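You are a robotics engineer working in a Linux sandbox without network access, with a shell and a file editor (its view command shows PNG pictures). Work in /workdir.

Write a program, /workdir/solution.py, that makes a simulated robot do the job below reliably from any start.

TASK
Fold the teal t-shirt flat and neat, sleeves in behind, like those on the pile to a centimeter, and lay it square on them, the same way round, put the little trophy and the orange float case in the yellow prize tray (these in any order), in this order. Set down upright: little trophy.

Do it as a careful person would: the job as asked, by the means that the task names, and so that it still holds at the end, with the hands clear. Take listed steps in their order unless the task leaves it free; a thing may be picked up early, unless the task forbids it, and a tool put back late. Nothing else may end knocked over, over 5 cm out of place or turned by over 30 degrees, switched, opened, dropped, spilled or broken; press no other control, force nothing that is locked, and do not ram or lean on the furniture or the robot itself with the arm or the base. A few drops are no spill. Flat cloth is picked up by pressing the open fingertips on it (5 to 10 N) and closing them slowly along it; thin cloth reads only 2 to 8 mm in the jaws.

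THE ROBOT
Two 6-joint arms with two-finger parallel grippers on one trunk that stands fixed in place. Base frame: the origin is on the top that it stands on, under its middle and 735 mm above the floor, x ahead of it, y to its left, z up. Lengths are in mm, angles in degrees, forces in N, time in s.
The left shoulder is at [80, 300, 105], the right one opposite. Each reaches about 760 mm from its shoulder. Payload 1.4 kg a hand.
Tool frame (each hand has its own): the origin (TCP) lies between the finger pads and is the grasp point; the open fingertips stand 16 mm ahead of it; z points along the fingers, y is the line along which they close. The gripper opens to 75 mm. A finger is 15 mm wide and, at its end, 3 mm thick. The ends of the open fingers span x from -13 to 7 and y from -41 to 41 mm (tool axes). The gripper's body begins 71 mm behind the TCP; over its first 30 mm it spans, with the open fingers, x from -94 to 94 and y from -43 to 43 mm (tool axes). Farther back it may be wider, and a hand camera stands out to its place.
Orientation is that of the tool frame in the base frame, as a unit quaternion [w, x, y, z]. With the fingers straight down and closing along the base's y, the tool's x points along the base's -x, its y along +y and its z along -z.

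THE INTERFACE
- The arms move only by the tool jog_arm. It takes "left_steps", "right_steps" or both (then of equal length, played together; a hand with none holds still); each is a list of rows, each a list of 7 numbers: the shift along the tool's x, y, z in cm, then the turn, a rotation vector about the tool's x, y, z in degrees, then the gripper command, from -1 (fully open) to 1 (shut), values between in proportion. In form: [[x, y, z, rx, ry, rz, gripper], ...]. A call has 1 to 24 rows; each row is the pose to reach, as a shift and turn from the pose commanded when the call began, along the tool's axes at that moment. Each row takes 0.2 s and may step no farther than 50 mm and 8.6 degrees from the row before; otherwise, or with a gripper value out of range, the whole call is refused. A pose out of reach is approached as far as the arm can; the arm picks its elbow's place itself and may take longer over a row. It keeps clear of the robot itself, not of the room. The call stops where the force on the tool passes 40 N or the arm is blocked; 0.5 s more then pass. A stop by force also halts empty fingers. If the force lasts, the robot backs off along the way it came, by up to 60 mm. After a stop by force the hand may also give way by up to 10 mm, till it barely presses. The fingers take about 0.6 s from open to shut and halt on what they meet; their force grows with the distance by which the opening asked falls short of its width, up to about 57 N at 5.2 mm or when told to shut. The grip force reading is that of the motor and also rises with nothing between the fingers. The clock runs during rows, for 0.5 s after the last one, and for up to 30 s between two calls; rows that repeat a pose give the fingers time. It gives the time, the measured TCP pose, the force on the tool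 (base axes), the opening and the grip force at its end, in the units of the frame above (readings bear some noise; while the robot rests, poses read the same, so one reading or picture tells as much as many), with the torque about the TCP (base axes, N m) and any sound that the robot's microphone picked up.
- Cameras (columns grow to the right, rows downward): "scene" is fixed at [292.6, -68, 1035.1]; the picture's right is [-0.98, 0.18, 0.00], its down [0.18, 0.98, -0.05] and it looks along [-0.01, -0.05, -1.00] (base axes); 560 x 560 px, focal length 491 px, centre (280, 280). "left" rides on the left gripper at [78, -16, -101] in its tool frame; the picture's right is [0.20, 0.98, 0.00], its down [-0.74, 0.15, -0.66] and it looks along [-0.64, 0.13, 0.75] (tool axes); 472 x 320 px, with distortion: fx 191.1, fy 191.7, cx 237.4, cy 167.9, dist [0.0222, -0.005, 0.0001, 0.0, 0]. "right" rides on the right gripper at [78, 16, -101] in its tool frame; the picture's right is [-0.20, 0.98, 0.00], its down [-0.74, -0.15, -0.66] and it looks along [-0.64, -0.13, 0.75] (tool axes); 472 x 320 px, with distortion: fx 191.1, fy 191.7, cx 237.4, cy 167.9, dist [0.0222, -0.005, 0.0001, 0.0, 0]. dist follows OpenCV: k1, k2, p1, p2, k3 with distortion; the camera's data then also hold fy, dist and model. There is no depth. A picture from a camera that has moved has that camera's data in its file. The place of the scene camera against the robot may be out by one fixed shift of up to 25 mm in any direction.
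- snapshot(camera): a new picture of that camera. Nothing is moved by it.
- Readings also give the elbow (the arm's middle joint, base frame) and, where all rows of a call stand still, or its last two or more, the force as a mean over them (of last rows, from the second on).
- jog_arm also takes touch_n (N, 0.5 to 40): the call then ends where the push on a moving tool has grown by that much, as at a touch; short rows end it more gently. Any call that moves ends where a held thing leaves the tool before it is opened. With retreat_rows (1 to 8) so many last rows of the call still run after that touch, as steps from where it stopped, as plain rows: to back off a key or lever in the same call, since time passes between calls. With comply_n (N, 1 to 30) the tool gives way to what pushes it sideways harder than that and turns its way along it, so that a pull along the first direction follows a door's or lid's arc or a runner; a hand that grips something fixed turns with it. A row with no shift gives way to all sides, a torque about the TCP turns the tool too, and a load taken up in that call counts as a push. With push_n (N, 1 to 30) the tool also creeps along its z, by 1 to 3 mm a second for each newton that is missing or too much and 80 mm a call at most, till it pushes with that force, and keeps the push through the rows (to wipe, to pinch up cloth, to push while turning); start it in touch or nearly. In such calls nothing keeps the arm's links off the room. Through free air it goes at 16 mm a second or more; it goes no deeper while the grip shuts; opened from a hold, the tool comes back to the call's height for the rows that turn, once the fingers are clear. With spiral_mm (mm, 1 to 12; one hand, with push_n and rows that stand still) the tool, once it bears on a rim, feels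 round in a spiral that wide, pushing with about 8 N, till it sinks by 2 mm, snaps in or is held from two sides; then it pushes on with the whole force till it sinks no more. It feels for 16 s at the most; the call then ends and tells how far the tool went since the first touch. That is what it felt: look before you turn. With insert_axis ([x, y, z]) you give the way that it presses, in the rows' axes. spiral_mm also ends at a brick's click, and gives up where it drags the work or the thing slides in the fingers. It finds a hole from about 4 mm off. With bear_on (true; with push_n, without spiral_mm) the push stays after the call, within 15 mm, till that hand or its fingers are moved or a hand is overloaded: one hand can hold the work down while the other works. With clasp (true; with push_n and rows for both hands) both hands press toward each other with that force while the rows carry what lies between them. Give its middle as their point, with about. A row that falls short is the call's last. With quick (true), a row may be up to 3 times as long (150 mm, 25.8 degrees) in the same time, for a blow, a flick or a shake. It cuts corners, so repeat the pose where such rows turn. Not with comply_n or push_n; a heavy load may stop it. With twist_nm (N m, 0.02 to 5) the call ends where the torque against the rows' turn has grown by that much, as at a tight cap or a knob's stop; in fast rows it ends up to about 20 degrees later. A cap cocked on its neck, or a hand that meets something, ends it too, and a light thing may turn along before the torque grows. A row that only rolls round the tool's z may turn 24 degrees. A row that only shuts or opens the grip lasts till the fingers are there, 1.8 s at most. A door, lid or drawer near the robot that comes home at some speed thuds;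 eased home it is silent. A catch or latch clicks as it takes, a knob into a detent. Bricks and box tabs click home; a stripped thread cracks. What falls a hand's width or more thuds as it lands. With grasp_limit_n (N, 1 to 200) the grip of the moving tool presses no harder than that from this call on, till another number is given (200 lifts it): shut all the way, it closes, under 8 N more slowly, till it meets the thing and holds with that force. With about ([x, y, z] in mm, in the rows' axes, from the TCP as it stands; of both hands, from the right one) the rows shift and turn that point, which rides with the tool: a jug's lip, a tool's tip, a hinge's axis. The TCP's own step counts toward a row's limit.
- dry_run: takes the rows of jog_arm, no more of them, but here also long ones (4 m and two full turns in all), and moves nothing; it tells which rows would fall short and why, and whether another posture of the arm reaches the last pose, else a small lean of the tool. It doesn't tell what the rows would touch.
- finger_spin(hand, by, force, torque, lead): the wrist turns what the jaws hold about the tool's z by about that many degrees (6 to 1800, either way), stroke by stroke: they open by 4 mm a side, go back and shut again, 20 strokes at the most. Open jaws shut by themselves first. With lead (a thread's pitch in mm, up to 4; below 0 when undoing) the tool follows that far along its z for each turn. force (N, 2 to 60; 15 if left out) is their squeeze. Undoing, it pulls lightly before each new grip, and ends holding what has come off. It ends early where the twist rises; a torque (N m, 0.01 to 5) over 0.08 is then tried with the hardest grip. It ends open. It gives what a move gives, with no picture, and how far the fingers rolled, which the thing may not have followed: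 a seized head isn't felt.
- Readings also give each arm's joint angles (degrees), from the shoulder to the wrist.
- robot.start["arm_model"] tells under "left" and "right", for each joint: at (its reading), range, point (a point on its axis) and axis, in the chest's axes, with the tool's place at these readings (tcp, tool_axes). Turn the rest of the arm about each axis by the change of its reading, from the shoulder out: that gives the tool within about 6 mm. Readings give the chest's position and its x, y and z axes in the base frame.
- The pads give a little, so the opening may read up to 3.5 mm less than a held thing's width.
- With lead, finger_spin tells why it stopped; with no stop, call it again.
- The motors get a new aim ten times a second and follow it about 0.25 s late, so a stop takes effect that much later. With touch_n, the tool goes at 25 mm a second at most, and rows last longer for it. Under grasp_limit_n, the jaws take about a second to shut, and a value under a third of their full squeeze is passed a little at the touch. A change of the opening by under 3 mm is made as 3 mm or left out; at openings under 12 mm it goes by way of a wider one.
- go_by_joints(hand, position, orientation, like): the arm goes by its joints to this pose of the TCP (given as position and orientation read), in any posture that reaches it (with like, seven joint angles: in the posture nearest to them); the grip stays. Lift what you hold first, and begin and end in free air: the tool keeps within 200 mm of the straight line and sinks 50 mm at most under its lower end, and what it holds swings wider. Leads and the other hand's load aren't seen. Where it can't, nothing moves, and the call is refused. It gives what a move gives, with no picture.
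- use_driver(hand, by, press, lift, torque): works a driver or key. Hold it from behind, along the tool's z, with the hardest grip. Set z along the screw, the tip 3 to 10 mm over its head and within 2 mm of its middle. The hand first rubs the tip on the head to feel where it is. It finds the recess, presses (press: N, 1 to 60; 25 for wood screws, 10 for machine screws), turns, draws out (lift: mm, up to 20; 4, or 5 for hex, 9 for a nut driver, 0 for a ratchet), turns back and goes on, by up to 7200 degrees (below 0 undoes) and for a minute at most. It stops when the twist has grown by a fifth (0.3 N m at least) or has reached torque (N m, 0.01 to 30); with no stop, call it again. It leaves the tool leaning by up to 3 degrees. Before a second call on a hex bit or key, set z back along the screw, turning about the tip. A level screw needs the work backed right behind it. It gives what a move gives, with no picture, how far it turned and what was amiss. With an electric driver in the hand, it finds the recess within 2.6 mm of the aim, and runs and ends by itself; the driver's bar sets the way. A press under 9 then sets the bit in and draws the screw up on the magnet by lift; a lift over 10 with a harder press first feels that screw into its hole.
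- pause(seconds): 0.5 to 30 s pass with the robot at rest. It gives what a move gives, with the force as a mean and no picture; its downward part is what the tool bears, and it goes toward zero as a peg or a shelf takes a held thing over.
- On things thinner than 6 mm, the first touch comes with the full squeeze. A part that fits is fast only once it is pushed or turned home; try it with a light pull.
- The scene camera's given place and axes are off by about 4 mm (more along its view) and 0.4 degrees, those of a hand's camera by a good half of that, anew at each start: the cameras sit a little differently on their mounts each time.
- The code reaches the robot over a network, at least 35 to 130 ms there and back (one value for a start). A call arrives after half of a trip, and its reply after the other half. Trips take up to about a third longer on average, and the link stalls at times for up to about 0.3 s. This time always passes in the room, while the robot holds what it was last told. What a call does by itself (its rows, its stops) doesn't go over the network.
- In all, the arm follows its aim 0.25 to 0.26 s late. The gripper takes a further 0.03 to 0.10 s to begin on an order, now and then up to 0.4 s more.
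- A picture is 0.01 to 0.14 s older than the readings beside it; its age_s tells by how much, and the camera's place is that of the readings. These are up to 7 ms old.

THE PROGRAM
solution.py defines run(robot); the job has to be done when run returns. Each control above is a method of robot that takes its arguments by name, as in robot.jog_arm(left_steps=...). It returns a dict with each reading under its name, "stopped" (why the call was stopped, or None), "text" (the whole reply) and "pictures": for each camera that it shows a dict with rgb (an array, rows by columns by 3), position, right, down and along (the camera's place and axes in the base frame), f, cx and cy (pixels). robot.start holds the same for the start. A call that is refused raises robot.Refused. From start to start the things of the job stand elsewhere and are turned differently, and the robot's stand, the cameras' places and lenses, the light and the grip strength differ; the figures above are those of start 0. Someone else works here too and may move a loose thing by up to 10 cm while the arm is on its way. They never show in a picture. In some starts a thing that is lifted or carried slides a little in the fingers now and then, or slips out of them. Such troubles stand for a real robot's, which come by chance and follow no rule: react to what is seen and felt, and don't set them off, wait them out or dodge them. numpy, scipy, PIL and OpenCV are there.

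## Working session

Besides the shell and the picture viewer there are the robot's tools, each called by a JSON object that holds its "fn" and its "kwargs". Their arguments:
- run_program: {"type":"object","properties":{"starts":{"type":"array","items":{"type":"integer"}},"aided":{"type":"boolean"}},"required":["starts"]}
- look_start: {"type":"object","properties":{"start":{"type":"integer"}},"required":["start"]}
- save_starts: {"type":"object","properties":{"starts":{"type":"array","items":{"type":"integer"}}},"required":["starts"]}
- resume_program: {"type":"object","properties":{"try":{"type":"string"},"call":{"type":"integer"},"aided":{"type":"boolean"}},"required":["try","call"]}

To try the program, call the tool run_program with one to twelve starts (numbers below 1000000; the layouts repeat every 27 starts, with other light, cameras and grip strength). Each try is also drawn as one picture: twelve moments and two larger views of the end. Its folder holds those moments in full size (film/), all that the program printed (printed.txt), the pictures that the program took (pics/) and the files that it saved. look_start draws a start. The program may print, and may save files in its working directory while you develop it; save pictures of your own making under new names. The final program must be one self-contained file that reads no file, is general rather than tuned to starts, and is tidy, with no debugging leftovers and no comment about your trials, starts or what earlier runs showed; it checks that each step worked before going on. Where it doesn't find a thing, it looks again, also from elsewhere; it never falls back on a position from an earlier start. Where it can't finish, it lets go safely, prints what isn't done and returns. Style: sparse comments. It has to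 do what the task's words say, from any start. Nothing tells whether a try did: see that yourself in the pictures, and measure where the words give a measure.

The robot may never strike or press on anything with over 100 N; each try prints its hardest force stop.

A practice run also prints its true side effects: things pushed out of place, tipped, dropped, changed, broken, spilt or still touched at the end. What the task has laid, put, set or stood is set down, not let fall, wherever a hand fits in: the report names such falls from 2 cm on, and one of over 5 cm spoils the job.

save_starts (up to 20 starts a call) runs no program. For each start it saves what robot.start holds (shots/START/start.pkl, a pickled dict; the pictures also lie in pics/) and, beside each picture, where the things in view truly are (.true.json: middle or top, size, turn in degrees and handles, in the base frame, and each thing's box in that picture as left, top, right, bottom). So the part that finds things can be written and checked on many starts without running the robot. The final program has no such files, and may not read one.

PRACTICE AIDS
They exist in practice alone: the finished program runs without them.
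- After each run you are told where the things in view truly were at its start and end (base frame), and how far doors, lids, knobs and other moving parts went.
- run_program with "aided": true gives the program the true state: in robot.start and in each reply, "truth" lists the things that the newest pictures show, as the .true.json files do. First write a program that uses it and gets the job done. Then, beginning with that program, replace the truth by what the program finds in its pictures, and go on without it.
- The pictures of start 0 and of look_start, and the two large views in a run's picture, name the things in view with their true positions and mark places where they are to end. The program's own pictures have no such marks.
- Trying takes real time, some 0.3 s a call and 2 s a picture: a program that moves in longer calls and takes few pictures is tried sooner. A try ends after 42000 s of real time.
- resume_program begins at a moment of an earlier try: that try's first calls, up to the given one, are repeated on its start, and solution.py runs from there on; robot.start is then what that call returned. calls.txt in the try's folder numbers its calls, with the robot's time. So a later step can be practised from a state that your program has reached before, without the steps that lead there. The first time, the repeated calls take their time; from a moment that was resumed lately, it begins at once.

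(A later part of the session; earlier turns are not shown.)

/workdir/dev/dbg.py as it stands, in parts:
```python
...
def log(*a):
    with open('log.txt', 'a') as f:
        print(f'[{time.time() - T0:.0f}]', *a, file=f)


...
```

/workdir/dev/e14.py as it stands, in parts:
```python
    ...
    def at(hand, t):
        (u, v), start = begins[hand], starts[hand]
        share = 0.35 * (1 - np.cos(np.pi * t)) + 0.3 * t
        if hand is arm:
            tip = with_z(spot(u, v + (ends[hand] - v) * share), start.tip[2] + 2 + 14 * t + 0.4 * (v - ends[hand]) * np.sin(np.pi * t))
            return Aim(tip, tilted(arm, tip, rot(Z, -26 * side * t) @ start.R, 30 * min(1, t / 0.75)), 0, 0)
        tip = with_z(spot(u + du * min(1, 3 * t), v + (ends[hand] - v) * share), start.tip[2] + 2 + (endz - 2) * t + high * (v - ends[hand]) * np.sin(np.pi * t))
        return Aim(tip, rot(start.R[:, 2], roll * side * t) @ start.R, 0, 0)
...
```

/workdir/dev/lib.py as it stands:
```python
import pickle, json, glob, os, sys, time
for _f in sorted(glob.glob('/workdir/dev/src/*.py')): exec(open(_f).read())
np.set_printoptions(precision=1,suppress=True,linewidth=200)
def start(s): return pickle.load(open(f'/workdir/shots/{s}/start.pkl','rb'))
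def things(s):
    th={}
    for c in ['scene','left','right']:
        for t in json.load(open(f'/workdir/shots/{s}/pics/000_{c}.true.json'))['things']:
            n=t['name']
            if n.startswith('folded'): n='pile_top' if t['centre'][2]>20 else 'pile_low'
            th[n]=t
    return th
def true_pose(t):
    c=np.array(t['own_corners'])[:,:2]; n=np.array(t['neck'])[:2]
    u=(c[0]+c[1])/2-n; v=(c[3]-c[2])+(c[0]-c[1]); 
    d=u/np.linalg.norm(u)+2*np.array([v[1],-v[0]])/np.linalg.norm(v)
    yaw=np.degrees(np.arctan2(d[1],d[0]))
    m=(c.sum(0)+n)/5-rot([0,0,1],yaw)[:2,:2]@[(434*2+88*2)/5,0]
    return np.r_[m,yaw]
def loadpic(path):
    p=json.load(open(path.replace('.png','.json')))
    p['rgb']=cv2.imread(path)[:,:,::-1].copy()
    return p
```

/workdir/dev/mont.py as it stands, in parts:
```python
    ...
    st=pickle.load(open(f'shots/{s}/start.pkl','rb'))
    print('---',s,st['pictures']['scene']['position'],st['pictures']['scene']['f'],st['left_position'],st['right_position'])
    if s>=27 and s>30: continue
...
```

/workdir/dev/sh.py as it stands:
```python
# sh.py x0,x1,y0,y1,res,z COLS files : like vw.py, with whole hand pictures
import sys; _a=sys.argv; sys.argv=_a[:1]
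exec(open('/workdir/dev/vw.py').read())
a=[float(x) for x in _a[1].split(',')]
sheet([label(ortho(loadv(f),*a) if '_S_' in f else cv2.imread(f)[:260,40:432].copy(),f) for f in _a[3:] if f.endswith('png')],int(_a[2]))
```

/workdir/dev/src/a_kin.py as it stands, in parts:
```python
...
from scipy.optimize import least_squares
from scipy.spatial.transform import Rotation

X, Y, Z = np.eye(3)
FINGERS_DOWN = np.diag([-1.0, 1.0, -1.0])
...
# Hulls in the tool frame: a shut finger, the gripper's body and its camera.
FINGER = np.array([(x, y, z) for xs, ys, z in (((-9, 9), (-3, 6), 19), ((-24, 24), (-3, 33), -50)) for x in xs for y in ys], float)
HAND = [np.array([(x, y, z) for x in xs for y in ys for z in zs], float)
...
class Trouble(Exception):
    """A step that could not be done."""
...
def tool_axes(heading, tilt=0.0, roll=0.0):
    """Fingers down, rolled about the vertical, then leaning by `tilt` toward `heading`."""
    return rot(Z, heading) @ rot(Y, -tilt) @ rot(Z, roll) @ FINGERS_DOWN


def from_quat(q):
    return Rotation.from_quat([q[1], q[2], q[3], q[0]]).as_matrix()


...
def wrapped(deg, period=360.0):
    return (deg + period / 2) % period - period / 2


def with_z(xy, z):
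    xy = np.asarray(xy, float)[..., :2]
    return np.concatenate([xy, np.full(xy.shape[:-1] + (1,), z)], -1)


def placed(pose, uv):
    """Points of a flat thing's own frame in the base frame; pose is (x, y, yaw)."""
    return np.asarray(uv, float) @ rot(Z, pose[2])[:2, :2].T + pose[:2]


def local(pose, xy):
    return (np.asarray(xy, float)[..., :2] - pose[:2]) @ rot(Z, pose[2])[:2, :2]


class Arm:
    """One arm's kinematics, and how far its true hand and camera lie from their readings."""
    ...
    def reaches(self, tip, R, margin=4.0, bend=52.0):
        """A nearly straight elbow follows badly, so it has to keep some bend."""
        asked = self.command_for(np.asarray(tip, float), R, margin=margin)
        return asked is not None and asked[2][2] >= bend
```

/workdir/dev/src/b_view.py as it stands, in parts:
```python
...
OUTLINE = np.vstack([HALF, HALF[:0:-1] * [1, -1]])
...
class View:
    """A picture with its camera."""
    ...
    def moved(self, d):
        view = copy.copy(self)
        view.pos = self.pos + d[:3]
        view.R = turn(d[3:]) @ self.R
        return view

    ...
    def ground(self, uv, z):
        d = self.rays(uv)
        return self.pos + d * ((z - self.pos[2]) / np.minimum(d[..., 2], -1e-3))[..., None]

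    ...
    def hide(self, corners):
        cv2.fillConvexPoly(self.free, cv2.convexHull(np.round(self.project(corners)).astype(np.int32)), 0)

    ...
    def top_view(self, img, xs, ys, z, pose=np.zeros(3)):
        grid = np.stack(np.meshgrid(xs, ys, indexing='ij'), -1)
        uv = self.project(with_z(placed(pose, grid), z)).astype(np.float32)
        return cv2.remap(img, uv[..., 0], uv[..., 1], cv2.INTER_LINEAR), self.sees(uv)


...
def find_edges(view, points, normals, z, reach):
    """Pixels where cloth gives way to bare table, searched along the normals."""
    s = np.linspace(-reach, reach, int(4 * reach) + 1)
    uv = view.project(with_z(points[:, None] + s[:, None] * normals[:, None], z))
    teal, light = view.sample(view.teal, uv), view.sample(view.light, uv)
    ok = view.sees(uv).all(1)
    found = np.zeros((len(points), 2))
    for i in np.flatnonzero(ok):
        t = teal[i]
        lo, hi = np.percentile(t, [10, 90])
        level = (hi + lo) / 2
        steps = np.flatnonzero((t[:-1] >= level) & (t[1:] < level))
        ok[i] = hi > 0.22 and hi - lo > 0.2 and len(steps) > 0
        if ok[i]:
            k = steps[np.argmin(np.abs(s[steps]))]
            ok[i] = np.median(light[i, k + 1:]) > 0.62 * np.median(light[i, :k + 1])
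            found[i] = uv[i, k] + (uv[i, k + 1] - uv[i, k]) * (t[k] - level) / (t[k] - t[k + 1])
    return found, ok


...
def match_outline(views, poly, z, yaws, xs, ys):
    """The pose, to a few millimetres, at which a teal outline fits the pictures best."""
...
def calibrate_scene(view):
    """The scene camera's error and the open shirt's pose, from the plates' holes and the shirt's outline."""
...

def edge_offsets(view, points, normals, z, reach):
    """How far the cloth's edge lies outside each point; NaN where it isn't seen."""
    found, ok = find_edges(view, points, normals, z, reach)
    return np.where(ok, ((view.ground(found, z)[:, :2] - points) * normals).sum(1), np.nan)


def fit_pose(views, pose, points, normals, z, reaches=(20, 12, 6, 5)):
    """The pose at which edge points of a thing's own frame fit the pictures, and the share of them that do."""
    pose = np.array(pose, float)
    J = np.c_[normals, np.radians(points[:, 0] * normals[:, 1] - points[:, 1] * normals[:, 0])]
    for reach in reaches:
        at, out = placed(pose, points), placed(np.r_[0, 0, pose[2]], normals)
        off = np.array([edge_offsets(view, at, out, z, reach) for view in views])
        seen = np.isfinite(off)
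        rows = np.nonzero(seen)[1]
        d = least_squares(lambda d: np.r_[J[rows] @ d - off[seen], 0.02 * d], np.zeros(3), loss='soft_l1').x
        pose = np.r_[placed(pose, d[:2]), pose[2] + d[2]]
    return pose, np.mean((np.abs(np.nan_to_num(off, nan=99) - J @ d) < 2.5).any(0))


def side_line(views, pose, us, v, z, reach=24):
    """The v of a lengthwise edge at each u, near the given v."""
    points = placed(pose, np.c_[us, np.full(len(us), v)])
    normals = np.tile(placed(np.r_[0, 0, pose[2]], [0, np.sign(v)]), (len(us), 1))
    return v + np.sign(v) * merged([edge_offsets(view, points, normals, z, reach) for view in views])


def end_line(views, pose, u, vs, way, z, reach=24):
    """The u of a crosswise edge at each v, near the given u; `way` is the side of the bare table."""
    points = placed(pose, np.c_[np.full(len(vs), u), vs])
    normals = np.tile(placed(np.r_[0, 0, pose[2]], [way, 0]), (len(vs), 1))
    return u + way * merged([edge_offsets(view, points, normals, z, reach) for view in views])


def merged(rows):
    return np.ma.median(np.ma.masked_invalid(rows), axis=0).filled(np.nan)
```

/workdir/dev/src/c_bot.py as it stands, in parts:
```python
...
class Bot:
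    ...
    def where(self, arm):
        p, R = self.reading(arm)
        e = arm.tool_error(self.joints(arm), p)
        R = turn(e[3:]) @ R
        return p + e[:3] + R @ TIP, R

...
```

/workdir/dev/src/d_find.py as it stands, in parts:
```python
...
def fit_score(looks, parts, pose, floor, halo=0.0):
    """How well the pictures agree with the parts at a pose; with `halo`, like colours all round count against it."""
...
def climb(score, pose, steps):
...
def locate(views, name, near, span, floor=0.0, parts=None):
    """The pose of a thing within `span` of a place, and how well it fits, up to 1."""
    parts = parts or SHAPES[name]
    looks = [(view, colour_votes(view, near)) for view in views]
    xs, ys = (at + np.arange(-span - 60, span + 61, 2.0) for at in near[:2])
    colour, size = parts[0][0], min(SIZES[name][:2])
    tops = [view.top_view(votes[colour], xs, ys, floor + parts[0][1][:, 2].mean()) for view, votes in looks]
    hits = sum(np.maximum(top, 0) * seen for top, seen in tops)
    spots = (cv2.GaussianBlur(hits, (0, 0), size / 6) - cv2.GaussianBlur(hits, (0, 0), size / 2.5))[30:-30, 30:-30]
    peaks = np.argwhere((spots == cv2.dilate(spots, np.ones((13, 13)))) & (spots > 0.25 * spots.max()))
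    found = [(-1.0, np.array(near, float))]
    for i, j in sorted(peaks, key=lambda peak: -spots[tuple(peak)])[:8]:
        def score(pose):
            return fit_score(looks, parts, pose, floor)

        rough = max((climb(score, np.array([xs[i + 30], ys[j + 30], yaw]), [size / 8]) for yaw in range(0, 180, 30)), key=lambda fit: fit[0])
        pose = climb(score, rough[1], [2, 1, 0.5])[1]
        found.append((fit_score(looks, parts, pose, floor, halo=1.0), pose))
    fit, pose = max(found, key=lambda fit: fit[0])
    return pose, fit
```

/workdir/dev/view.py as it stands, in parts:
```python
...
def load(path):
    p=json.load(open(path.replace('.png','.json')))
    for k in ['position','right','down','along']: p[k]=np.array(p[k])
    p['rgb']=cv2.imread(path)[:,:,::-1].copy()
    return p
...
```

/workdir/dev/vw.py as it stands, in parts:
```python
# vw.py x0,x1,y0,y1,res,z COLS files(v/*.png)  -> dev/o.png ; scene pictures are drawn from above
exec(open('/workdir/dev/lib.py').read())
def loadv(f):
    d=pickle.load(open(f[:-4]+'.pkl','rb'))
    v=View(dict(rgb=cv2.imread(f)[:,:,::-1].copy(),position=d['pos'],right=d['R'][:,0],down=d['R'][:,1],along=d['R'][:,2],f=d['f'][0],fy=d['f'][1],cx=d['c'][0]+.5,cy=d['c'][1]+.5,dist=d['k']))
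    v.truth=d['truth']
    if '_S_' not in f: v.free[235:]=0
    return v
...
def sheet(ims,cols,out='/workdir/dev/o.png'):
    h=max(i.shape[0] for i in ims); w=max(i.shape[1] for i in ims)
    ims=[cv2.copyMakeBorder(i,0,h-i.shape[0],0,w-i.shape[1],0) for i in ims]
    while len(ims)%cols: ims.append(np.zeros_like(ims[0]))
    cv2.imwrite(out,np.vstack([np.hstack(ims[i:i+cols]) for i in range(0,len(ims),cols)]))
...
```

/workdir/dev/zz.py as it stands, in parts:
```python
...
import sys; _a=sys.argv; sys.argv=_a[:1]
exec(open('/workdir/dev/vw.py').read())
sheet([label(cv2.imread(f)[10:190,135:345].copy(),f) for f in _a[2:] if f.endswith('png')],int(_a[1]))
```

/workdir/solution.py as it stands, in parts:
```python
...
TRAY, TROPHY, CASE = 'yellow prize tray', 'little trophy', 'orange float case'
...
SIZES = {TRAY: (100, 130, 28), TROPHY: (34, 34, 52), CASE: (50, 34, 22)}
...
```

View /workdir/dev/o.png

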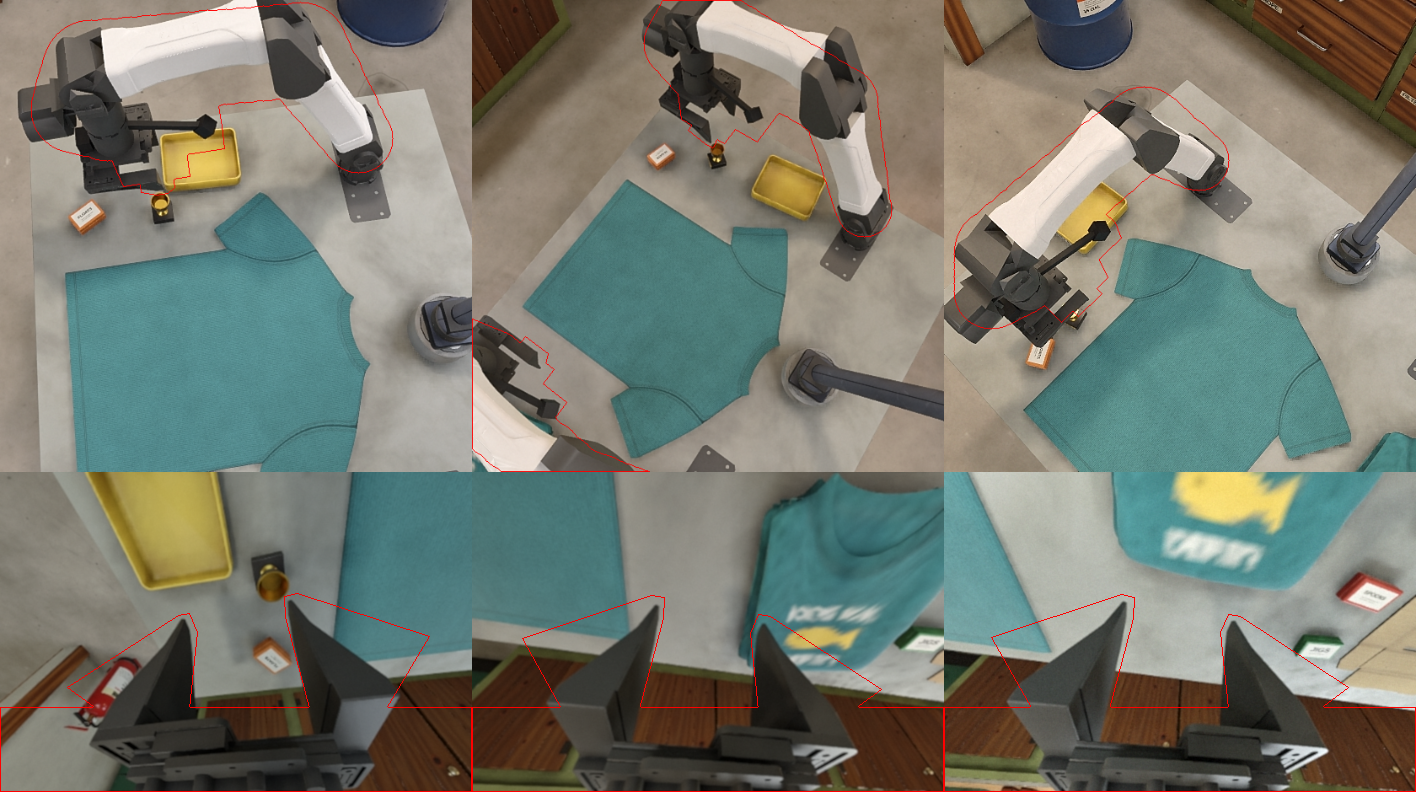

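```bash
cd /workdir; sed -i 's/((-24, 24), (-3, 33), -50))/((-34, 16), (-2, 26), -50))/' dev/src/a_kin.py; cat > /tmp/ev2.py <<'E'
import sys; _a=sys.argv; sys.argv=_a[:1]
exec(open('/workdir/dev/vw.py').read())
import re
from multiprocessing import Pool
def err(name,pose,t):
    return np.r_[pose[:2]-t['centre'][:2],wrapped(pose[2]-t['yaw'],90 if name==TROPHY else 180)]
def one(f):
    v=loadv(f); d=pickle.load(open(f[:-4]+'.pkl','rb')); tr={t['name']:t for t in d['all'].values()}; s=f.split('/')[-3][9:]+' '+f.split('/')[-1][:-4]
    L=open(f.split('/v/')[0]+'/log.txt').read(); gap=float(re.findall(r' r aim.*gap=([\d.]+) gf',L[:L.index('pic v/'+f.split('/')[-1][:-4])])[-1])
    st=start(int(f.split('/')[-3][9:])); v0=View(st['pictures']['right']); R0=from_quat(st['right_orientation'])
    R=v.R@v0.R.T@R0; tcp=v.pos+v.R@v0.R.T@(st['right_position']-v0.pos)
    for side in (1,-1): v.hide((FINGER+[0,gap/2,0])*[1,side,1]@R.T+tcp)
    name=[n for n in SIZES if n.split()[-1] in f]
    name=name[0] if name else min((TROPHY,CASE),key=lambda n:np.linalg.norm(tcp[:2]-tr[n]['centre'][:2]))
    t=tr[name]; t0=time.time()
    pose,fit=locate([v],name,np.r_[tcp[:2],0],120,floor=t['foot_top_z'][0])
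    return s.ljust(22)+f'{name[-6:]} off {np.linalg.norm(tcp[:2]-t["centre"][:2]):3.0f} z{t["foot_top_z"][0]:.0f} tilt{t["tilt"]} {err(name,pose,t)} {fit:.2f} {time.time()-t0:.1f}s'
with Pool(2) as p: print('\n'.join(sorted(p.map(one,sorted(glob.glob('/workdir/runs/022*/v/*close*.png')+glob.glob('/workdir/runs/022*/v/*r_low.png'))),key=lambda s:s[22:28])))
E
python3 /tmp/ev2.py
```

```text
0 24_r_close_tray     e tray off  28 z0 tilt0 [-0.7 -0.4  0. ] 0.91 0.0s
0 30_r_close_tray     e tray off  21 z0 tilt0 [-0.3 -1.8 -2. ] 0.92 0.0s
12 20_r_close_tray    e tray off  26 z0 tilt0 [ 5.1 -1.7 -2. ] 0.89 0.0s
12 26_r_close_tray    e tray off  35 z0 tilt0 [-0.2 -1.4 -1. ] 0.89 0.0s
15 10_r_close_tray    e tray off  75 z0 tilt0 [-7.7 -0.9  0. ] 0.96 0.1s
16 23_r_close_tray    e tray off  79 z0 tilt0 [-2.7 -2.1  1. ] 0.99 0.0s
16 29_r_close_tray    e tray off  23 z0 tilt0 [-0.8 -5.2  0. ] 0.94 0.0s
2 18_r_close_tray     e tray off  25 z0 tilt0 [-2.3 -2.3 -1. ] 0.92 0.0s
2 24_r_close_tray     e tray off  81 z0 tilt0 [-5.2 -1.5 -1. ] 0.95 0.1s
20 21_r_close_tray    e tray off  79 z0 tilt0 [-0.4 -3.3  0. ] 0.94 0.0s
20 27_r_close_tray    e tray off  27 z0 tilt0 [ 0.3 -3.3  0. ] 0.55 0.1s
22 34_r_close_tray    e tray off  75 z0 tilt0 [-0.8 -3.3  1. ] 0.95 0.0s
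22 40_r_close_tray    e tray off  30 z0 tilt0 [ 1.  -4.5  1. ] 0.76 0.0s
26 25_r_close_tray    e tray off  82 z0 tilt0 [-0.9 -3.1 -1. ] 0.97 0.0s
6 19_r_close_tray     e tray off  24 z0 tilt0 [-0.6 -2.7 -1. ] 0.91 0.0s
6 25_r_close_tray     e tray off  71 z0 tilt0 [-2.6  2.1  0. ] 0.63 0.1s
7 22_r_close_tray     e tray off  73 z0 tilt0 [ 42.8 -11.4  -4. ] 0.74 0.0s
7 28_r_close_tray     e tray off  31 z0 tilt0 [-0.7 -0.5  1. ] 0.88 0.0s
0 21_r_close_case     t case off   7 z0 tilt0 [-12.6  -4.4 -89. ] 0.36 0.1s
0 22_r_low            t case off   5 z0 tilt0 [-1.4 -1.8  0. ] 0.77 0.1s
0 25_r_close_case     t case off 215 z0 tilt0 [-206.9   33.7   11.5] -0.25 0.1s
12 23_r_close_case    t case off  13 z0 tilt0 [-2.5 -3.7 -1.5] 0.78 0.1s
12 24_r_low           t case off  12 z0 tilt0 [-3.  -3.3 -3. ] 0.66 0.1s
12 27_r_close_case    t case off 250 z0 tilt0 [-124.4  -39.5  -26.5] 0.17 0.1s
15 07_r_close_case    t case off   0 z0 tilt0 [-0.8 -1.5 -0.5] 0.86 0.1s
15 08_r_low           t case off   2 z0 tilt0 [-1.2 -1.4  0. ] 0.82 0.2s
16 26_r_close_case    t case off   2 z0 tilt0 [14.  -1.9  0. ] 0.73 0.1s
16 27_r_low           t case off   0 z0 tilt0 [ 0.  -2.2  0. ] 0.73 0.1s
16 30_r_close_case    t case off 336 z0 tilt0 [-150.7 -164.9   57.5] 0.01 0.1s
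2 15_r_close_case     t case off   2 z0 tilt0 [-3.4 -3.1  0.5] 0.74 0.1s
2 16_r_low            t case off   1 z0 tilt0 [-3.4 -2.1 -0.5] 0.68 0.2s
2 19_r_close_case     t case off 163 z0 tilt0 [ -8.2  -4.7 -56.5] 0.43 0.1s
20 24_r_close_case    t case off   4 z0 tilt0 [ -1.1 -18.6 -90. ] 0.38 0.1s
20 25_r_low           t case off   6 z0 tilt0 [-2.7 -6.3 -0.5] 0.74 0.1s
20 28_r_close_case    t case off   7 z4 tilt0 [ 1.6 -3.1  0.5] 0.68 0.2s
22 37_r_close_case    t case off  11 z0 tilt0 [-1.  -4.9 -2. ] 0.79 0.1s
22 38_r_low           t case off  11 z0 tilt0 [ 0.2 -3.6 -0.5] 0.62 0.1s
22 41_r_close_case    t case off  12 z4 tilt0 [-0.6 -3.3 -1.5] 0.70 0.1s
26 28_r_close_case    t case off   3 z0 tilt0 [-0.  -4.3 -1. ] 0.80 0.1s
26 29_r_low           t case off   5 z0 tilt0 [ 0.5 -2.7 -1.5] 0.74 0.1s
6 16_r_close_case     t case off   4 z0 tilt0 [-1.2 -1.9 -1.5] 0.63 0.1s
6 17_r_low            t case off  81 z0 tilt0 [-1.5 -2.1 -1. ] 0.76 0.1s
6 20_r_close_case     t case off 156 z0 tilt0 [ -49.1 -147.7  -21. ] -1.00 0.0s
7 25_r_close_case     t case off   9 z0 tilt0 [-2.4 -3.7  0.5] 0.78 0.1s
7 26_r_low            t case off   7 z0 tilt0 [-2.5 -3.  -1.5] 0.74 0.2s
7 29_r_close_case     t case off 228 z0 tilt0 [-99.9  52.1  67. ] -0.01 0.1s
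0 27_r_close_trophy   trophy off   9 z0 tilt0 [-1.6 -3.9 -1. ] 0.40 0.1s
0 28_r_low            trophy off   9 z0 tilt0 [-1.7 -0.9  0. ] 0.45 0.2s
0 31_r_close_trophy   trophy off  12 z4 tilt0 [-1.9 -1.2  0.5] 0.41 0.1s
12 17_r_close_trophy  trophy off   3 z0 tilt0 [-0.2 -2.7  1. ] 0.39 0.1s
12 18_r_low           trophy off   5 z0 tilt0 [-0.6 -2.9  0. ] 0.26 0.1s
12 21_r_close_trophy  trophy off   6 z4 tilt0 [-2.4 -1.1  0. ] 0.30 0.1s
16 19_r_close_trophy  trophy off  53 z0 tilt0 [-1.  -5.7  4. ] 0.53 0.1s
16 20_r_close_trophy  trophy off   9 z0 tilt0 [-2.3 -1.4  0.5] 0.53 0.1s
16 21_r_low           trophy off   0 z0 tilt0 [-1.8 -0.2 -1.5] 0.47 0.1s
16 24_r_close_trophy  trophy off   7 z0 tilt0 [-2.6 -3.2 -4. ] 0.52 0.1s
2 21_r_close_trophy   trophy off   3 z0 tilt0 [-2.4 -5.7 -1. ] 0.37 0.1s
2 22_r_low            trophy off   1 z0 tilt0 [-2.9 -3.8  1.5] 0.23 0.1s
2 25_r_close_trophy   trophy off  13 z0 tilt0 [ -4.   -2.9 -40.5] 0.25 0.1s
20 18_r_close_trophy  trophy off   2 z0 tilt0 [-1.6 -2.4 -2. ] 0.55 0.1s
20 19_r_low           trophy off   4 z0 tilt0 [-2.  -1.9 -2.5] 0.56 0.1s
20 22_r_close_trophy  trophy off  10 z0 tilt0 [-1.2 -1.7 43. ] 0.23 0.1s
22 31_r_close_trophy  trophy off   0 z0 tilt0 [-0.5 -2.1  1. ] 0.53 0.1s
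22 32_r_low           trophy off   2 z0 tilt0 [ 0.7 -2.4 -1.5] 0.52 0.2s
22 35_r_close_trophy  trophy off   9 z0 tilt0 [-2.3 -4.2 -1. ] 0.54 0.1s
26 22_r_close_trophy  trophy off   2 z0 tilt0 [-1.2 -2.6  0.5] 0.53 0.1s
26 23_r_low           trophy off   3 z0 tilt0 [ 0.3 -2.6  0.5] 0.51 0.1s
26 26_r_close_trophy  trophy off   4 z0 tilt0 [ -1.   -2.2 -40. ] 0.22 0.1s
6 22_r_close_trophy   trophy off   8 z0 tilt0 [-1.5 -1.9 -1.5] 0.35 0.1s
6 23_r_low            trophy off   5 z0 tilt0 [-1.4 -1.2 -4.5] 0.36 0.1s
6 26_r_close_trophy   trophy off  19 z0 tilt0 [ -4.   -1.  -32.5] 0.35 0.1s
7 18_r_close_trophy   trophy off  62 z0 tilt0 [-15.5  -1.9  -1. ] 0.64 0.1s
7 19_r_close_trophy   trophy off  15 z0 tilt0 [-1.3 -1.5 -2. ] 0.61 0.1s
7 20_r_low            trophy off  10 z0 tilt0 [-0.1 -2.3  0.5] 0.59 0.1s
7 23_r_close_trophy   trophy off  33 z0 tilt0 [  1.7  -3.3 -14.5] 0.40 0.1s
```

```bash
cd /workdir; python3 - <<'E'
p='dev/src/d_find.py'; s=open(p).read()
a=s.index("    for i, j in sorted(peaks"); 
s=s[:a]+'''
    def score(pose):
        return fit_score(looks, parts, pose, floor)

    steps = size / 3 * np.arange(-1.5, 2)
    for i, j in sorted(peaks + 30, key=lambda peak: -spots[tuple(peak - 30)])[:6]:
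        starts = [np.array([xs[i] + dx, ys[j] + dy, yaw]) for dx in steps for dy in steps for yaw in range(0, 180, 30)]
        rough = max((climb(score, pose, [size / 8]) for pose in sorted(starts, key=score)[-6:]), key=lambda fit: fit[0])
        pose = climb(score, rough[1], [2, 1, 0.5])[1]
        found.append((fit_score(looks, parts, pose, floor, halo=1.0), pose))
    fit, pose = max(found, key=lambda fit: fit[0])
    return pose, fit


LENGTH, WIDTH, PILE_TOP = 229.0, 189.0, 42.0
# A folded t-shirt, with its collar toward -u.
PACKET = np.array([(-100, 0), (-103, 35), (-114, 53), (-92, 92), (112, 92), (112, -92), (-92, -92), (-114, -53), (-103, -35)], float)


def spot_packet(views, guess, z, span, turned):
    grid = np.arange(-span - 140, span + 141, 4.0)
    score, pose = match_outline(views, PACKET, z, guess[2] + np.arange(-turned, turned + 1, 3), guess[0] + grid, guess[1] + grid)
    if score < 0.4:
        raise Trouble('a folded t-shirt was not found')
    return pose


def measure_packet(views, pose, z):
    """The pose of the box round a folded t-shirt, and its length and width."""
    us, vs = np.arange(-75, 96, 5.0), np.arange(-70, 71, 4.0)
    for reach in (24, 18):
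        left, right = (side_line(views, pose, us, v, z, reach) for v in (96, -96))
        fold, collar = end_line(views, pose, 113, vs, 1, z, reach), end_line(views, pose, -106, vs, -1, z, reach)
        if min(np.isfinite(edge).sum() for edge in (left, right, fold, collar)) < 6:
            raise Trouble('the edges of a folded t-shirt were not seen')
        slopes = [slope(at, edge) for at, edge in ((us, left), (us, right), (-vs, fold))]
        low = np.array([np.nanpercentile(collar, 4), np.nanpercentile(right, 15)])
        high = np.array([np.nanpercentile(fold, 85), np.nanpercentile(left, 85)])
        pose = np.r_[placed(pose, (low + high) / 2), pose[2] + np.degrees(np.dot(slopes, [0.4, 0.4, 0.2]))]
    return pose, high - low


def slope(at, edge):
    seen = np.isfinite(edge)
    return theilslopes(edge[seen], at[seen])[0]
'''
open(p,'w').write(s)
p='dev/src/a_kin.py'; s=open(p).read()
s=s.replace("import Rotation\n","import Rotation\nfrom scipy.stats import theilslopes\n").replace('''    return np.concatenate([xy, np.full(xy.shape[:-1] + (1,), z)], -1)''','''    return np.concatenate([xy, np.broadcast_to(z, xy.shape[:-1])[..., None]], -1)''')
open(p,'w').write(s)
p='dev/src/b_view.py'; s=open(p).read()
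s=s.replace("s[:, None] * normals[:, None], z))","s[:, None] * normals[:, None], np.reshape(z, (-1, 1))))")
a=s.index('def edge_offsets'); b=s.index('def fit_pose')
s=s[:a]+'''def edge_offsets(views, points, normals, z, reach):
    """How far the cloth's edge lies outside each point; NaN where it isn't seen.

    A thick edge has two heights: its outline is the lower one from outside and the upper one from above the cloth."""
    total, weight = np.zeros((2, len(points)))
    for view in views:
        slant = ((view.pos[:2] - points) * normals).sum(1) / view.pos[2]
        height = np.where(slant > 0, np.min(z), np.max(z))
        found, ok = find_edges(view, points, normals, height, reach)
        trust = ok / (1 + (view.pos[2] / view.f[0]) ** 2 + (slant * (3 + 0.3 * np.ptp(z))) ** 2)
        total += trust * np.where(ok, ((view.ground(found, height)[:, :2] - points) * normals).sum(1), 0)
        weight += trust
    return total / np.where(weight > 0, weight, np.nan)


'''+s[b:]
s=s.replace('''        off = np.array([edge_offsets(view, at, out, z, reach) for view in views])
        seen = np.isfinite(off)
        rows = np.nonzero(seen)[1]
        d = least_squares(lambda d: np.r_[J[rows] @ d''','''        off = edge_offsets(views, at, out, z, reach)
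        seen = np.isfinite(off)
        d = least_squares(lambda d: np.r_[J[seen] @ d''').replace("np.mean((np.abs(np.nan_to_num(off, nan=99) - J @ d) < 2.5).any(0))","np.mean(np.abs(np.nan_to_num(off, nan=99) - J @ d) < 2.5)")
s=s.replace("merged([edge_offsets(view, points, normals, z, reach) for view in views])","edge_offsets(views, points, normals, z, reach)")
s=s[:s.index('\n\ndef merged')]
open(p,'w').write(s)
E
python3 /tmp/ev2.py | awk '{print}' | grep -v 'off [0-9][0-9][0-9]' | python3 -c "
import sys,re
for l in sys.stdin:
    e=[float(x) for x in re.search(r'\[(.*)\]',l).group(1).split()]
    if max(abs(e[0]),abs(e[1]))>6 or abs(e[2])>8: print(l,end='')"
cat > /tmp/ev3.py <<'E'
import sys; _a=sys.argv; sys.argv=_a[:1]
exec(open('/workdir/dev/vw.py').read())
for d in sorted(glob.glob('/workdir/runs/022_*')):
    fs=sorted(glob.glob(d+'/v/0[2-5]_l*.png')); vs=[loadv(f) for f in fs]; n=int(d.split('start')[1])
    al=pickle.load(open(fs[-1][:-4]+'.pkl','rb'))['all']
    top,low=(np.r_[al['folded teal t-shirt'+k]['centre'][:2],al['folded teal t-shirt'+k]['yaw']-90] for k in('True','False'))
    sh=true_pose(things(n)['teal t-shirt'])
    for v in vs: v.hide(with_z(placed(sh,OUTLINE*1.02),2)) if 0 else 0
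    s=f'{n:2d} low {local(top,low)} {low[2]-top[2]:.0f}'.ljust(28)
    try:
        p=spot_packet(vs[:1],np.array([400,370,0.]),30,160,30); s+=f' spot {local(top,p)} {p[2]-top[2]:.0f}'.ljust(26)
    except Trouble as e: s+=' nospot'
    for z in ((4,36),(4,40)):
        p,size=measure_packet(vs[1:],top+[8,-8,3],z); s+=f' | {local(top,p)} {p[2]-top[2]:.1f} {size}'.ljust(36)
    print(s)
E
python3 /tmp/ev3.py
```

```text
0 30_r_close_tray     e tray off  21 z0 tilt0 [-20.5   5.9  -3. ] 0.92 0.2s
12 20_r_close_tray    e tray off  26 z0 tilt0 [-7.7 -2.5 -2. ] 0.90 0.1s
15 10_r_close_tray    e tray off  75 z0 tilt0 [-7.7 -0.2 -1. ] 0.96 0.1s
16 26_r_close_case    t case off   2 z0 tilt0 [14.5 -2.  -2. ] 0.73 0.1s
20 24_r_close_case    t case off   4 z0 tilt0 [-2.9 -7.1  0. ] 0.82 0.1s
20 25_r_low           t case off   6 z0 tilt0 [-2.7 -6.3 -0.5] 0.74 0.1s
2 25_r_close_trophy   trophy off  13 z0 tilt0 [ -4.1  -2.9 -45. ] 0.25 0.1s
20 22_r_close_trophy  trophy off  10 z0 tilt0 [ -1.6  -1.7 -45. ] 0.24 0.1s
26 26_r_close_trophy  trophy off   4 z0 tilt0 [-1.1 -2.2 44.5] 0.23 0.1s
6 26_r_close_trophy   trophy off  19 z0 tilt0 [ -4.2  -1.9 -36. ] 0.35 0.1s
7 18_r_close_trophy   trophy off  62 z0 tilt0 [-15.6  -1.8   0. ] 0.64 0.1s
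7 23_r_close_trophy   trophy off  33 z0 tilt0 [  1.1  -3.2 -20. ] 0.40 0.1sTraceback (most recent call last):
  File "/tmp/ev3.py", line 14, in <module>
    p,size=measure_packet(vs[1:],top+[8,-8,3],z); s+=f' | {local(top,p)} {p[2]-top[2]:.1f} {size}'.ljust(36)
           ~~~~~~~~~~~~~~^^^^^^^^^^^^^^^^^^^^^^^
  File "<string>", line 125, in measure_packet
Trouble: the edges of a folded t-shirt were not seen
```

```bash
cd /workdir; python3 dev/sh.py 20,560,-250,200,2,6 4 runs/022_start0/v/0[2-5]*.png runs/022_start20/v/0[2-5]*.png runs/022_start16/v/0[2-5]*.png; cat > /tmp/k.py <<'E'
exec(open('/workdir/dev/lib.py').read())
a=Arm(start(0),'left')
for z in (130,180,230,280,330):
    row=[]
    for r in (200,250,300,350,400,450,500,550):
        ok=[t for t in range(-30,50,3) if a.reaches(np.array([60+r,300,z]),tool_axes(0,t),3,45)]
        row.append(f'{r}:{ok[0] if ok else None}')
    print(z,*row)
E
python3 /tmp/k.py
```

```text
130 200:-6 250:-3 300:0 350:3 400:9 450:15 500:27 550:36
180 200:9 250:9 300:9 350:12 400:15 450:24 500:33 550:42
230 200:24 250:21 300:21 350:21 400:24 450:33 500:42 550:48
280 200:36 250:33 300:30 350:30 400:36 450:42 500:48 550:None
330 200:45 250:42 300:39 350:42 400:45 450:None 500:None 550:None
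```

View /workdir/dev/o.png

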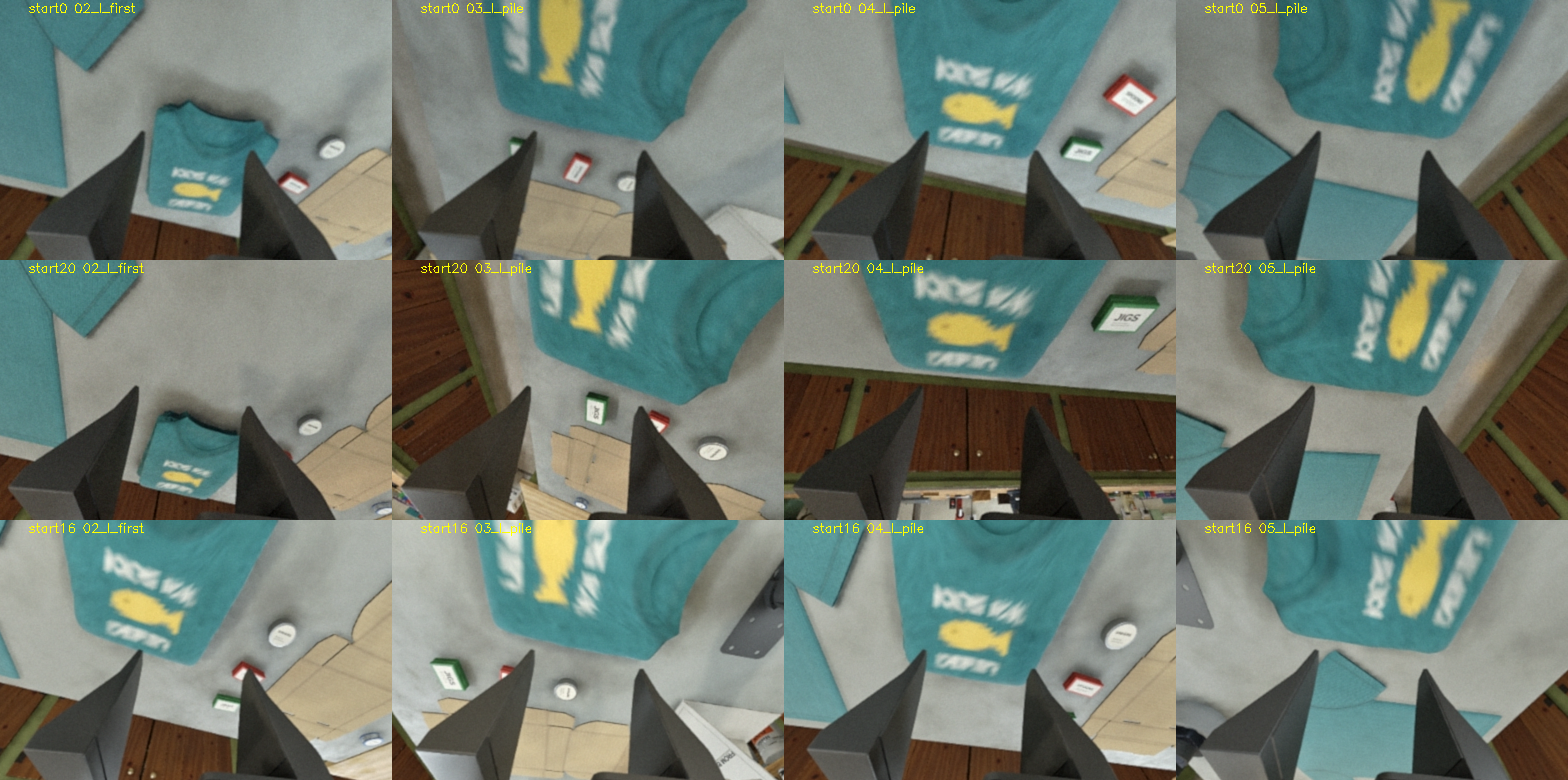

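```bash
cd /workdir; cat > /tmp/ev3.py <<'E'
import sys; _a=sys.argv; sys.argv=_a[:1]
exec(open('/workdir/dev/vw.py').read())
import warnings; warnings.simplefilter('ignore')
R={k:[] for k in 'LRFC'}; ims=[]
us,vs=np.arange(-100,121,10.),np.arange(-90,91,10.)
for d in sorted(glob.glob('/workdir/runs/022_*')):
    fs=sorted(glob.glob(d+'/v/0[2-5]_l*.png')); V=[loadv(f) for f in fs]; n=int(d.split('start')[1])
    al=pickle.load(open(fs[-1][:-4]+'.pkl','rb'))['all']
    top,low=(np.r_[al['folded teal t-shirt'+k]['centre'][:2],al['folded teal t-shirt'+k]['yaw']-90] for k in('True','False'))
    z=(34,34)
    R['L'].append(side_line(V[1:2],top,us,90,z,24)); R['R'].append(side_line(V[3:],top,us,-90,z,24))
    R['F'].append(end_line(V[1:],top,110,vs,1,z,24)); R['C'].append(end_line([V[1],V[3]],top,-100,vs,-1,z,24))
    print(n,local(top,low),round(low[2]-top[2]),*[f'{k} {np.nanmedian(R[k][-1][4:-4]):.1f}' for k in R])
    if n in (6,7,22):
        for v in V[1::2]:
            im=v.top_view(v.rgb,np.arange(140,-140,-1.),np.arange(120,-120,-1.),34,top)[0][:,:,::-1].copy(); cv2.rectangle(im,(120-94,140-114),(120+94,140+114),(0,0,255)); ims.append(im)
sheet(ims,6)
print(us,vs)
for k in R: print(k,np.nanmedian(R[k],0))
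E
python3 /tmp/ev3.py
```

```text
0 [-0.9 -6.9] -3 L 90.7 R -87.9 F 107.9 C -100.0
12 [-0.7 -7. ] -2 L 86.2 R -89.6 F 106.6 C -99.6
15 [-1.2 -8. ] -2 L 86.7 R -89.6 F 106.4 C -102.0
16 [ 2. -1.] -3 L 87.2 R -86.4 F 106.9 C -98.3
2 [-1.5 -8.9] -3 L 87.3 R -91.3 F 106.0 C -99.7
20 [ 1. -1.] -3 L 90.6 R -88.4 F 107.6 C -100.9
22 [-0.7 -7. ] -3 L 89.2 R -88.1 F 108.1 C -98.3
25 [-1.3 -7.9] -3 L 92.5 R -87.4 F 105.5 C -101.4
26 [-1.4 -7.9] -3 L 87.5 R -89.5 F 107.3 C -99.6
6 [ 2.  -0.9] -3 L 85.9 R -90.5 F 107.0 C -100.2
7 [ 5.2 -7.6] -3 L 90.4 R -89.2 F 107.0 C -101.3
9 [-1.  -7.9] -2 L 88.8 R -88.0 F 106.6 C -99.8
[-100.  -90.  -80.  -70.  -60.  -50.  -40.  -30.  -20.  -10.    0.   10.   20.   30.   40.   50.   60.   70.   80.   90.  100.  110.  120.] [-90. -80. -70. -60. -50. -40. -30. -20. -10.   0.  10.  20.  30.  40.  50.  60.  70.  80.  90.]
L [ nan 81.9 87.7 87.8 87.4 87.9 88.4 88.9 88.9 89.  89.  88.9 89.5 88.4 87.3 87.4 87.6 87.5 86.8 85.2 79.8  nan  nan]
R [  nan -82.  -89.  -90.5 -90.8 -90.3 -89.8 -89.4 -89.2 -88.9 -89.1 -88.8 -87.6 -86.5 -85.3 -84.9 -83.7 -83.6 -83.4 -81.9 -76.7   nan   nan]
F [  nan  96.7 103.8 105.6 106.1 107.  107.  107.2 107.3 107.2 107.  106.7 106.4 105.8 104.8 103.8 102.6  99.3   nan]
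C [ -85.9  -91.3  -95.2  -98.9 -107.3 -102.6  -99.8  -98.1  -96.8  -96.2  -96.8  -98.9 -101.6 -105.6 -103.7  -96.8  -93.8  -90.6  -87.3]
```

View /workdir/dev/o.png

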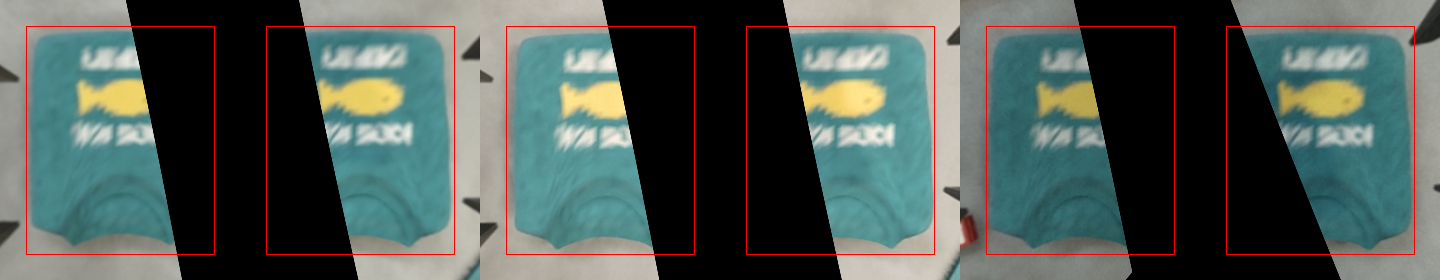

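```bash
cd /workdir; cat > /tmp/ev4.py <<'E'
import sys; _a=sys.argv; sys.argv=_a[:1]
exec(open('/workdir/dev/vw.py').read())
import warnings; warnings.simplefilter('ignore')
us,vs=np.arange(-70,91,10.),np.arange(-70,71,5.); ims=[]
for n in (1,3,4,6,7,8,13,14,15,28,32,33,34,35,39):
    v=View(start(n)['pictures']['scene']); v=v.moved(calibrate_scene(v)[0]); th=things(n)
    top,low=(np.r_[th[k]['centre'][:2],th[k]['yaw']-90] for k in('pile_top','pile_low'))
    z=27
    L,R,F,C=side_line([v],top,us,90,z,20),side_line([v],top,us,-90,z,20),end_line([v],top,110,vs,1,z,20),end_line([v],top,-102,vs,-1,z,20)
    print(n,'cam',local(top,v.pos),'low',local(top,low),f'L {np.nanmedian(L):.1f} R {np.nanmedian(R):.1f} F {np.nanmedian(F):.1f} neck {np.nanmedian(C[12:17]):.1f} tips {np.nanmin(C):.1f}')
E
python3 /tmp/ev4.py
```

```text
1 cam [-122.5 -381.6] low [0.8 2.1] L 85.5 R -94.4 F 113.3 neck -100.1 tips -109.7
3 cam [-256.4 -417.8] low [-0.7 -7. ] L 92.9 R -96.1 F 113.0 neck -99.4 tips -109.4
4 cam [-359.3 -792.1] low [-1.3 -4.9] L 92.8 R -107.0 F 128.4 neck -87.5 tips -94.3
6 cam [-132.5 -519.6] low [ 2.  -0.9] L 94.0 R -96.8 F 113.6 neck -99.3 tips -108.9
7 cam [  29.5 -432.4] low [ 5.2 -7.6] L 78.5 R -95.2 F 115.8 neck -100.2 tips -109.6
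8 cam [ -33.6 -622.2] low [1.8 2.2] L nan R -97.1 F 115.4 neck -99.1 tips -108.5
13 cam [-170.4 -313.6] low [1.8 2.2] L 93.2 R -93.0 F 113.1 neck -98.8 tips -109.0
14 cam [ -60.3 -448.6] low [-1.3 -4.9] L 92.7 R -95.7 F 109.8 neck -99.6 tips -109.5
15 cam [-245.1 -213.9] low [-1.2 -8. ] L 85.3 R -93.9 F 111.5 neck -99.6 tips -109.3
28 cam [-169.5 -644.3] low [0.8 2.1] L 92.9 R -98.9 F 113.7 neck -98.2 tips -108.0
32 cam [-267.3 -269.1] low [0.7 2.1] L nan R -94.2 F 111.9 neck nan tips -109.3
33 cam [-197.1 -563.1] low [ 2.  -0.9] L 94.1 R -97.6 F 112.4 neck -99.8 tips -109.0
34 cam [-129.3 -740.3] low [ 5.2 -7.6] L 90.9 R -102.4 F 114.3 neck -98.3 tips -108.2
35 cam [-315.  -592.6] low [1.8 2.2] L 94.4 R -96.8 F 112.2 neck -99.7 tips -108.2
39 cam [ 132.4 -593.2] low [-0.7 -7. ] L 94.8 R -96.9 F 118.7 neck -98.8 tips -109.6
```

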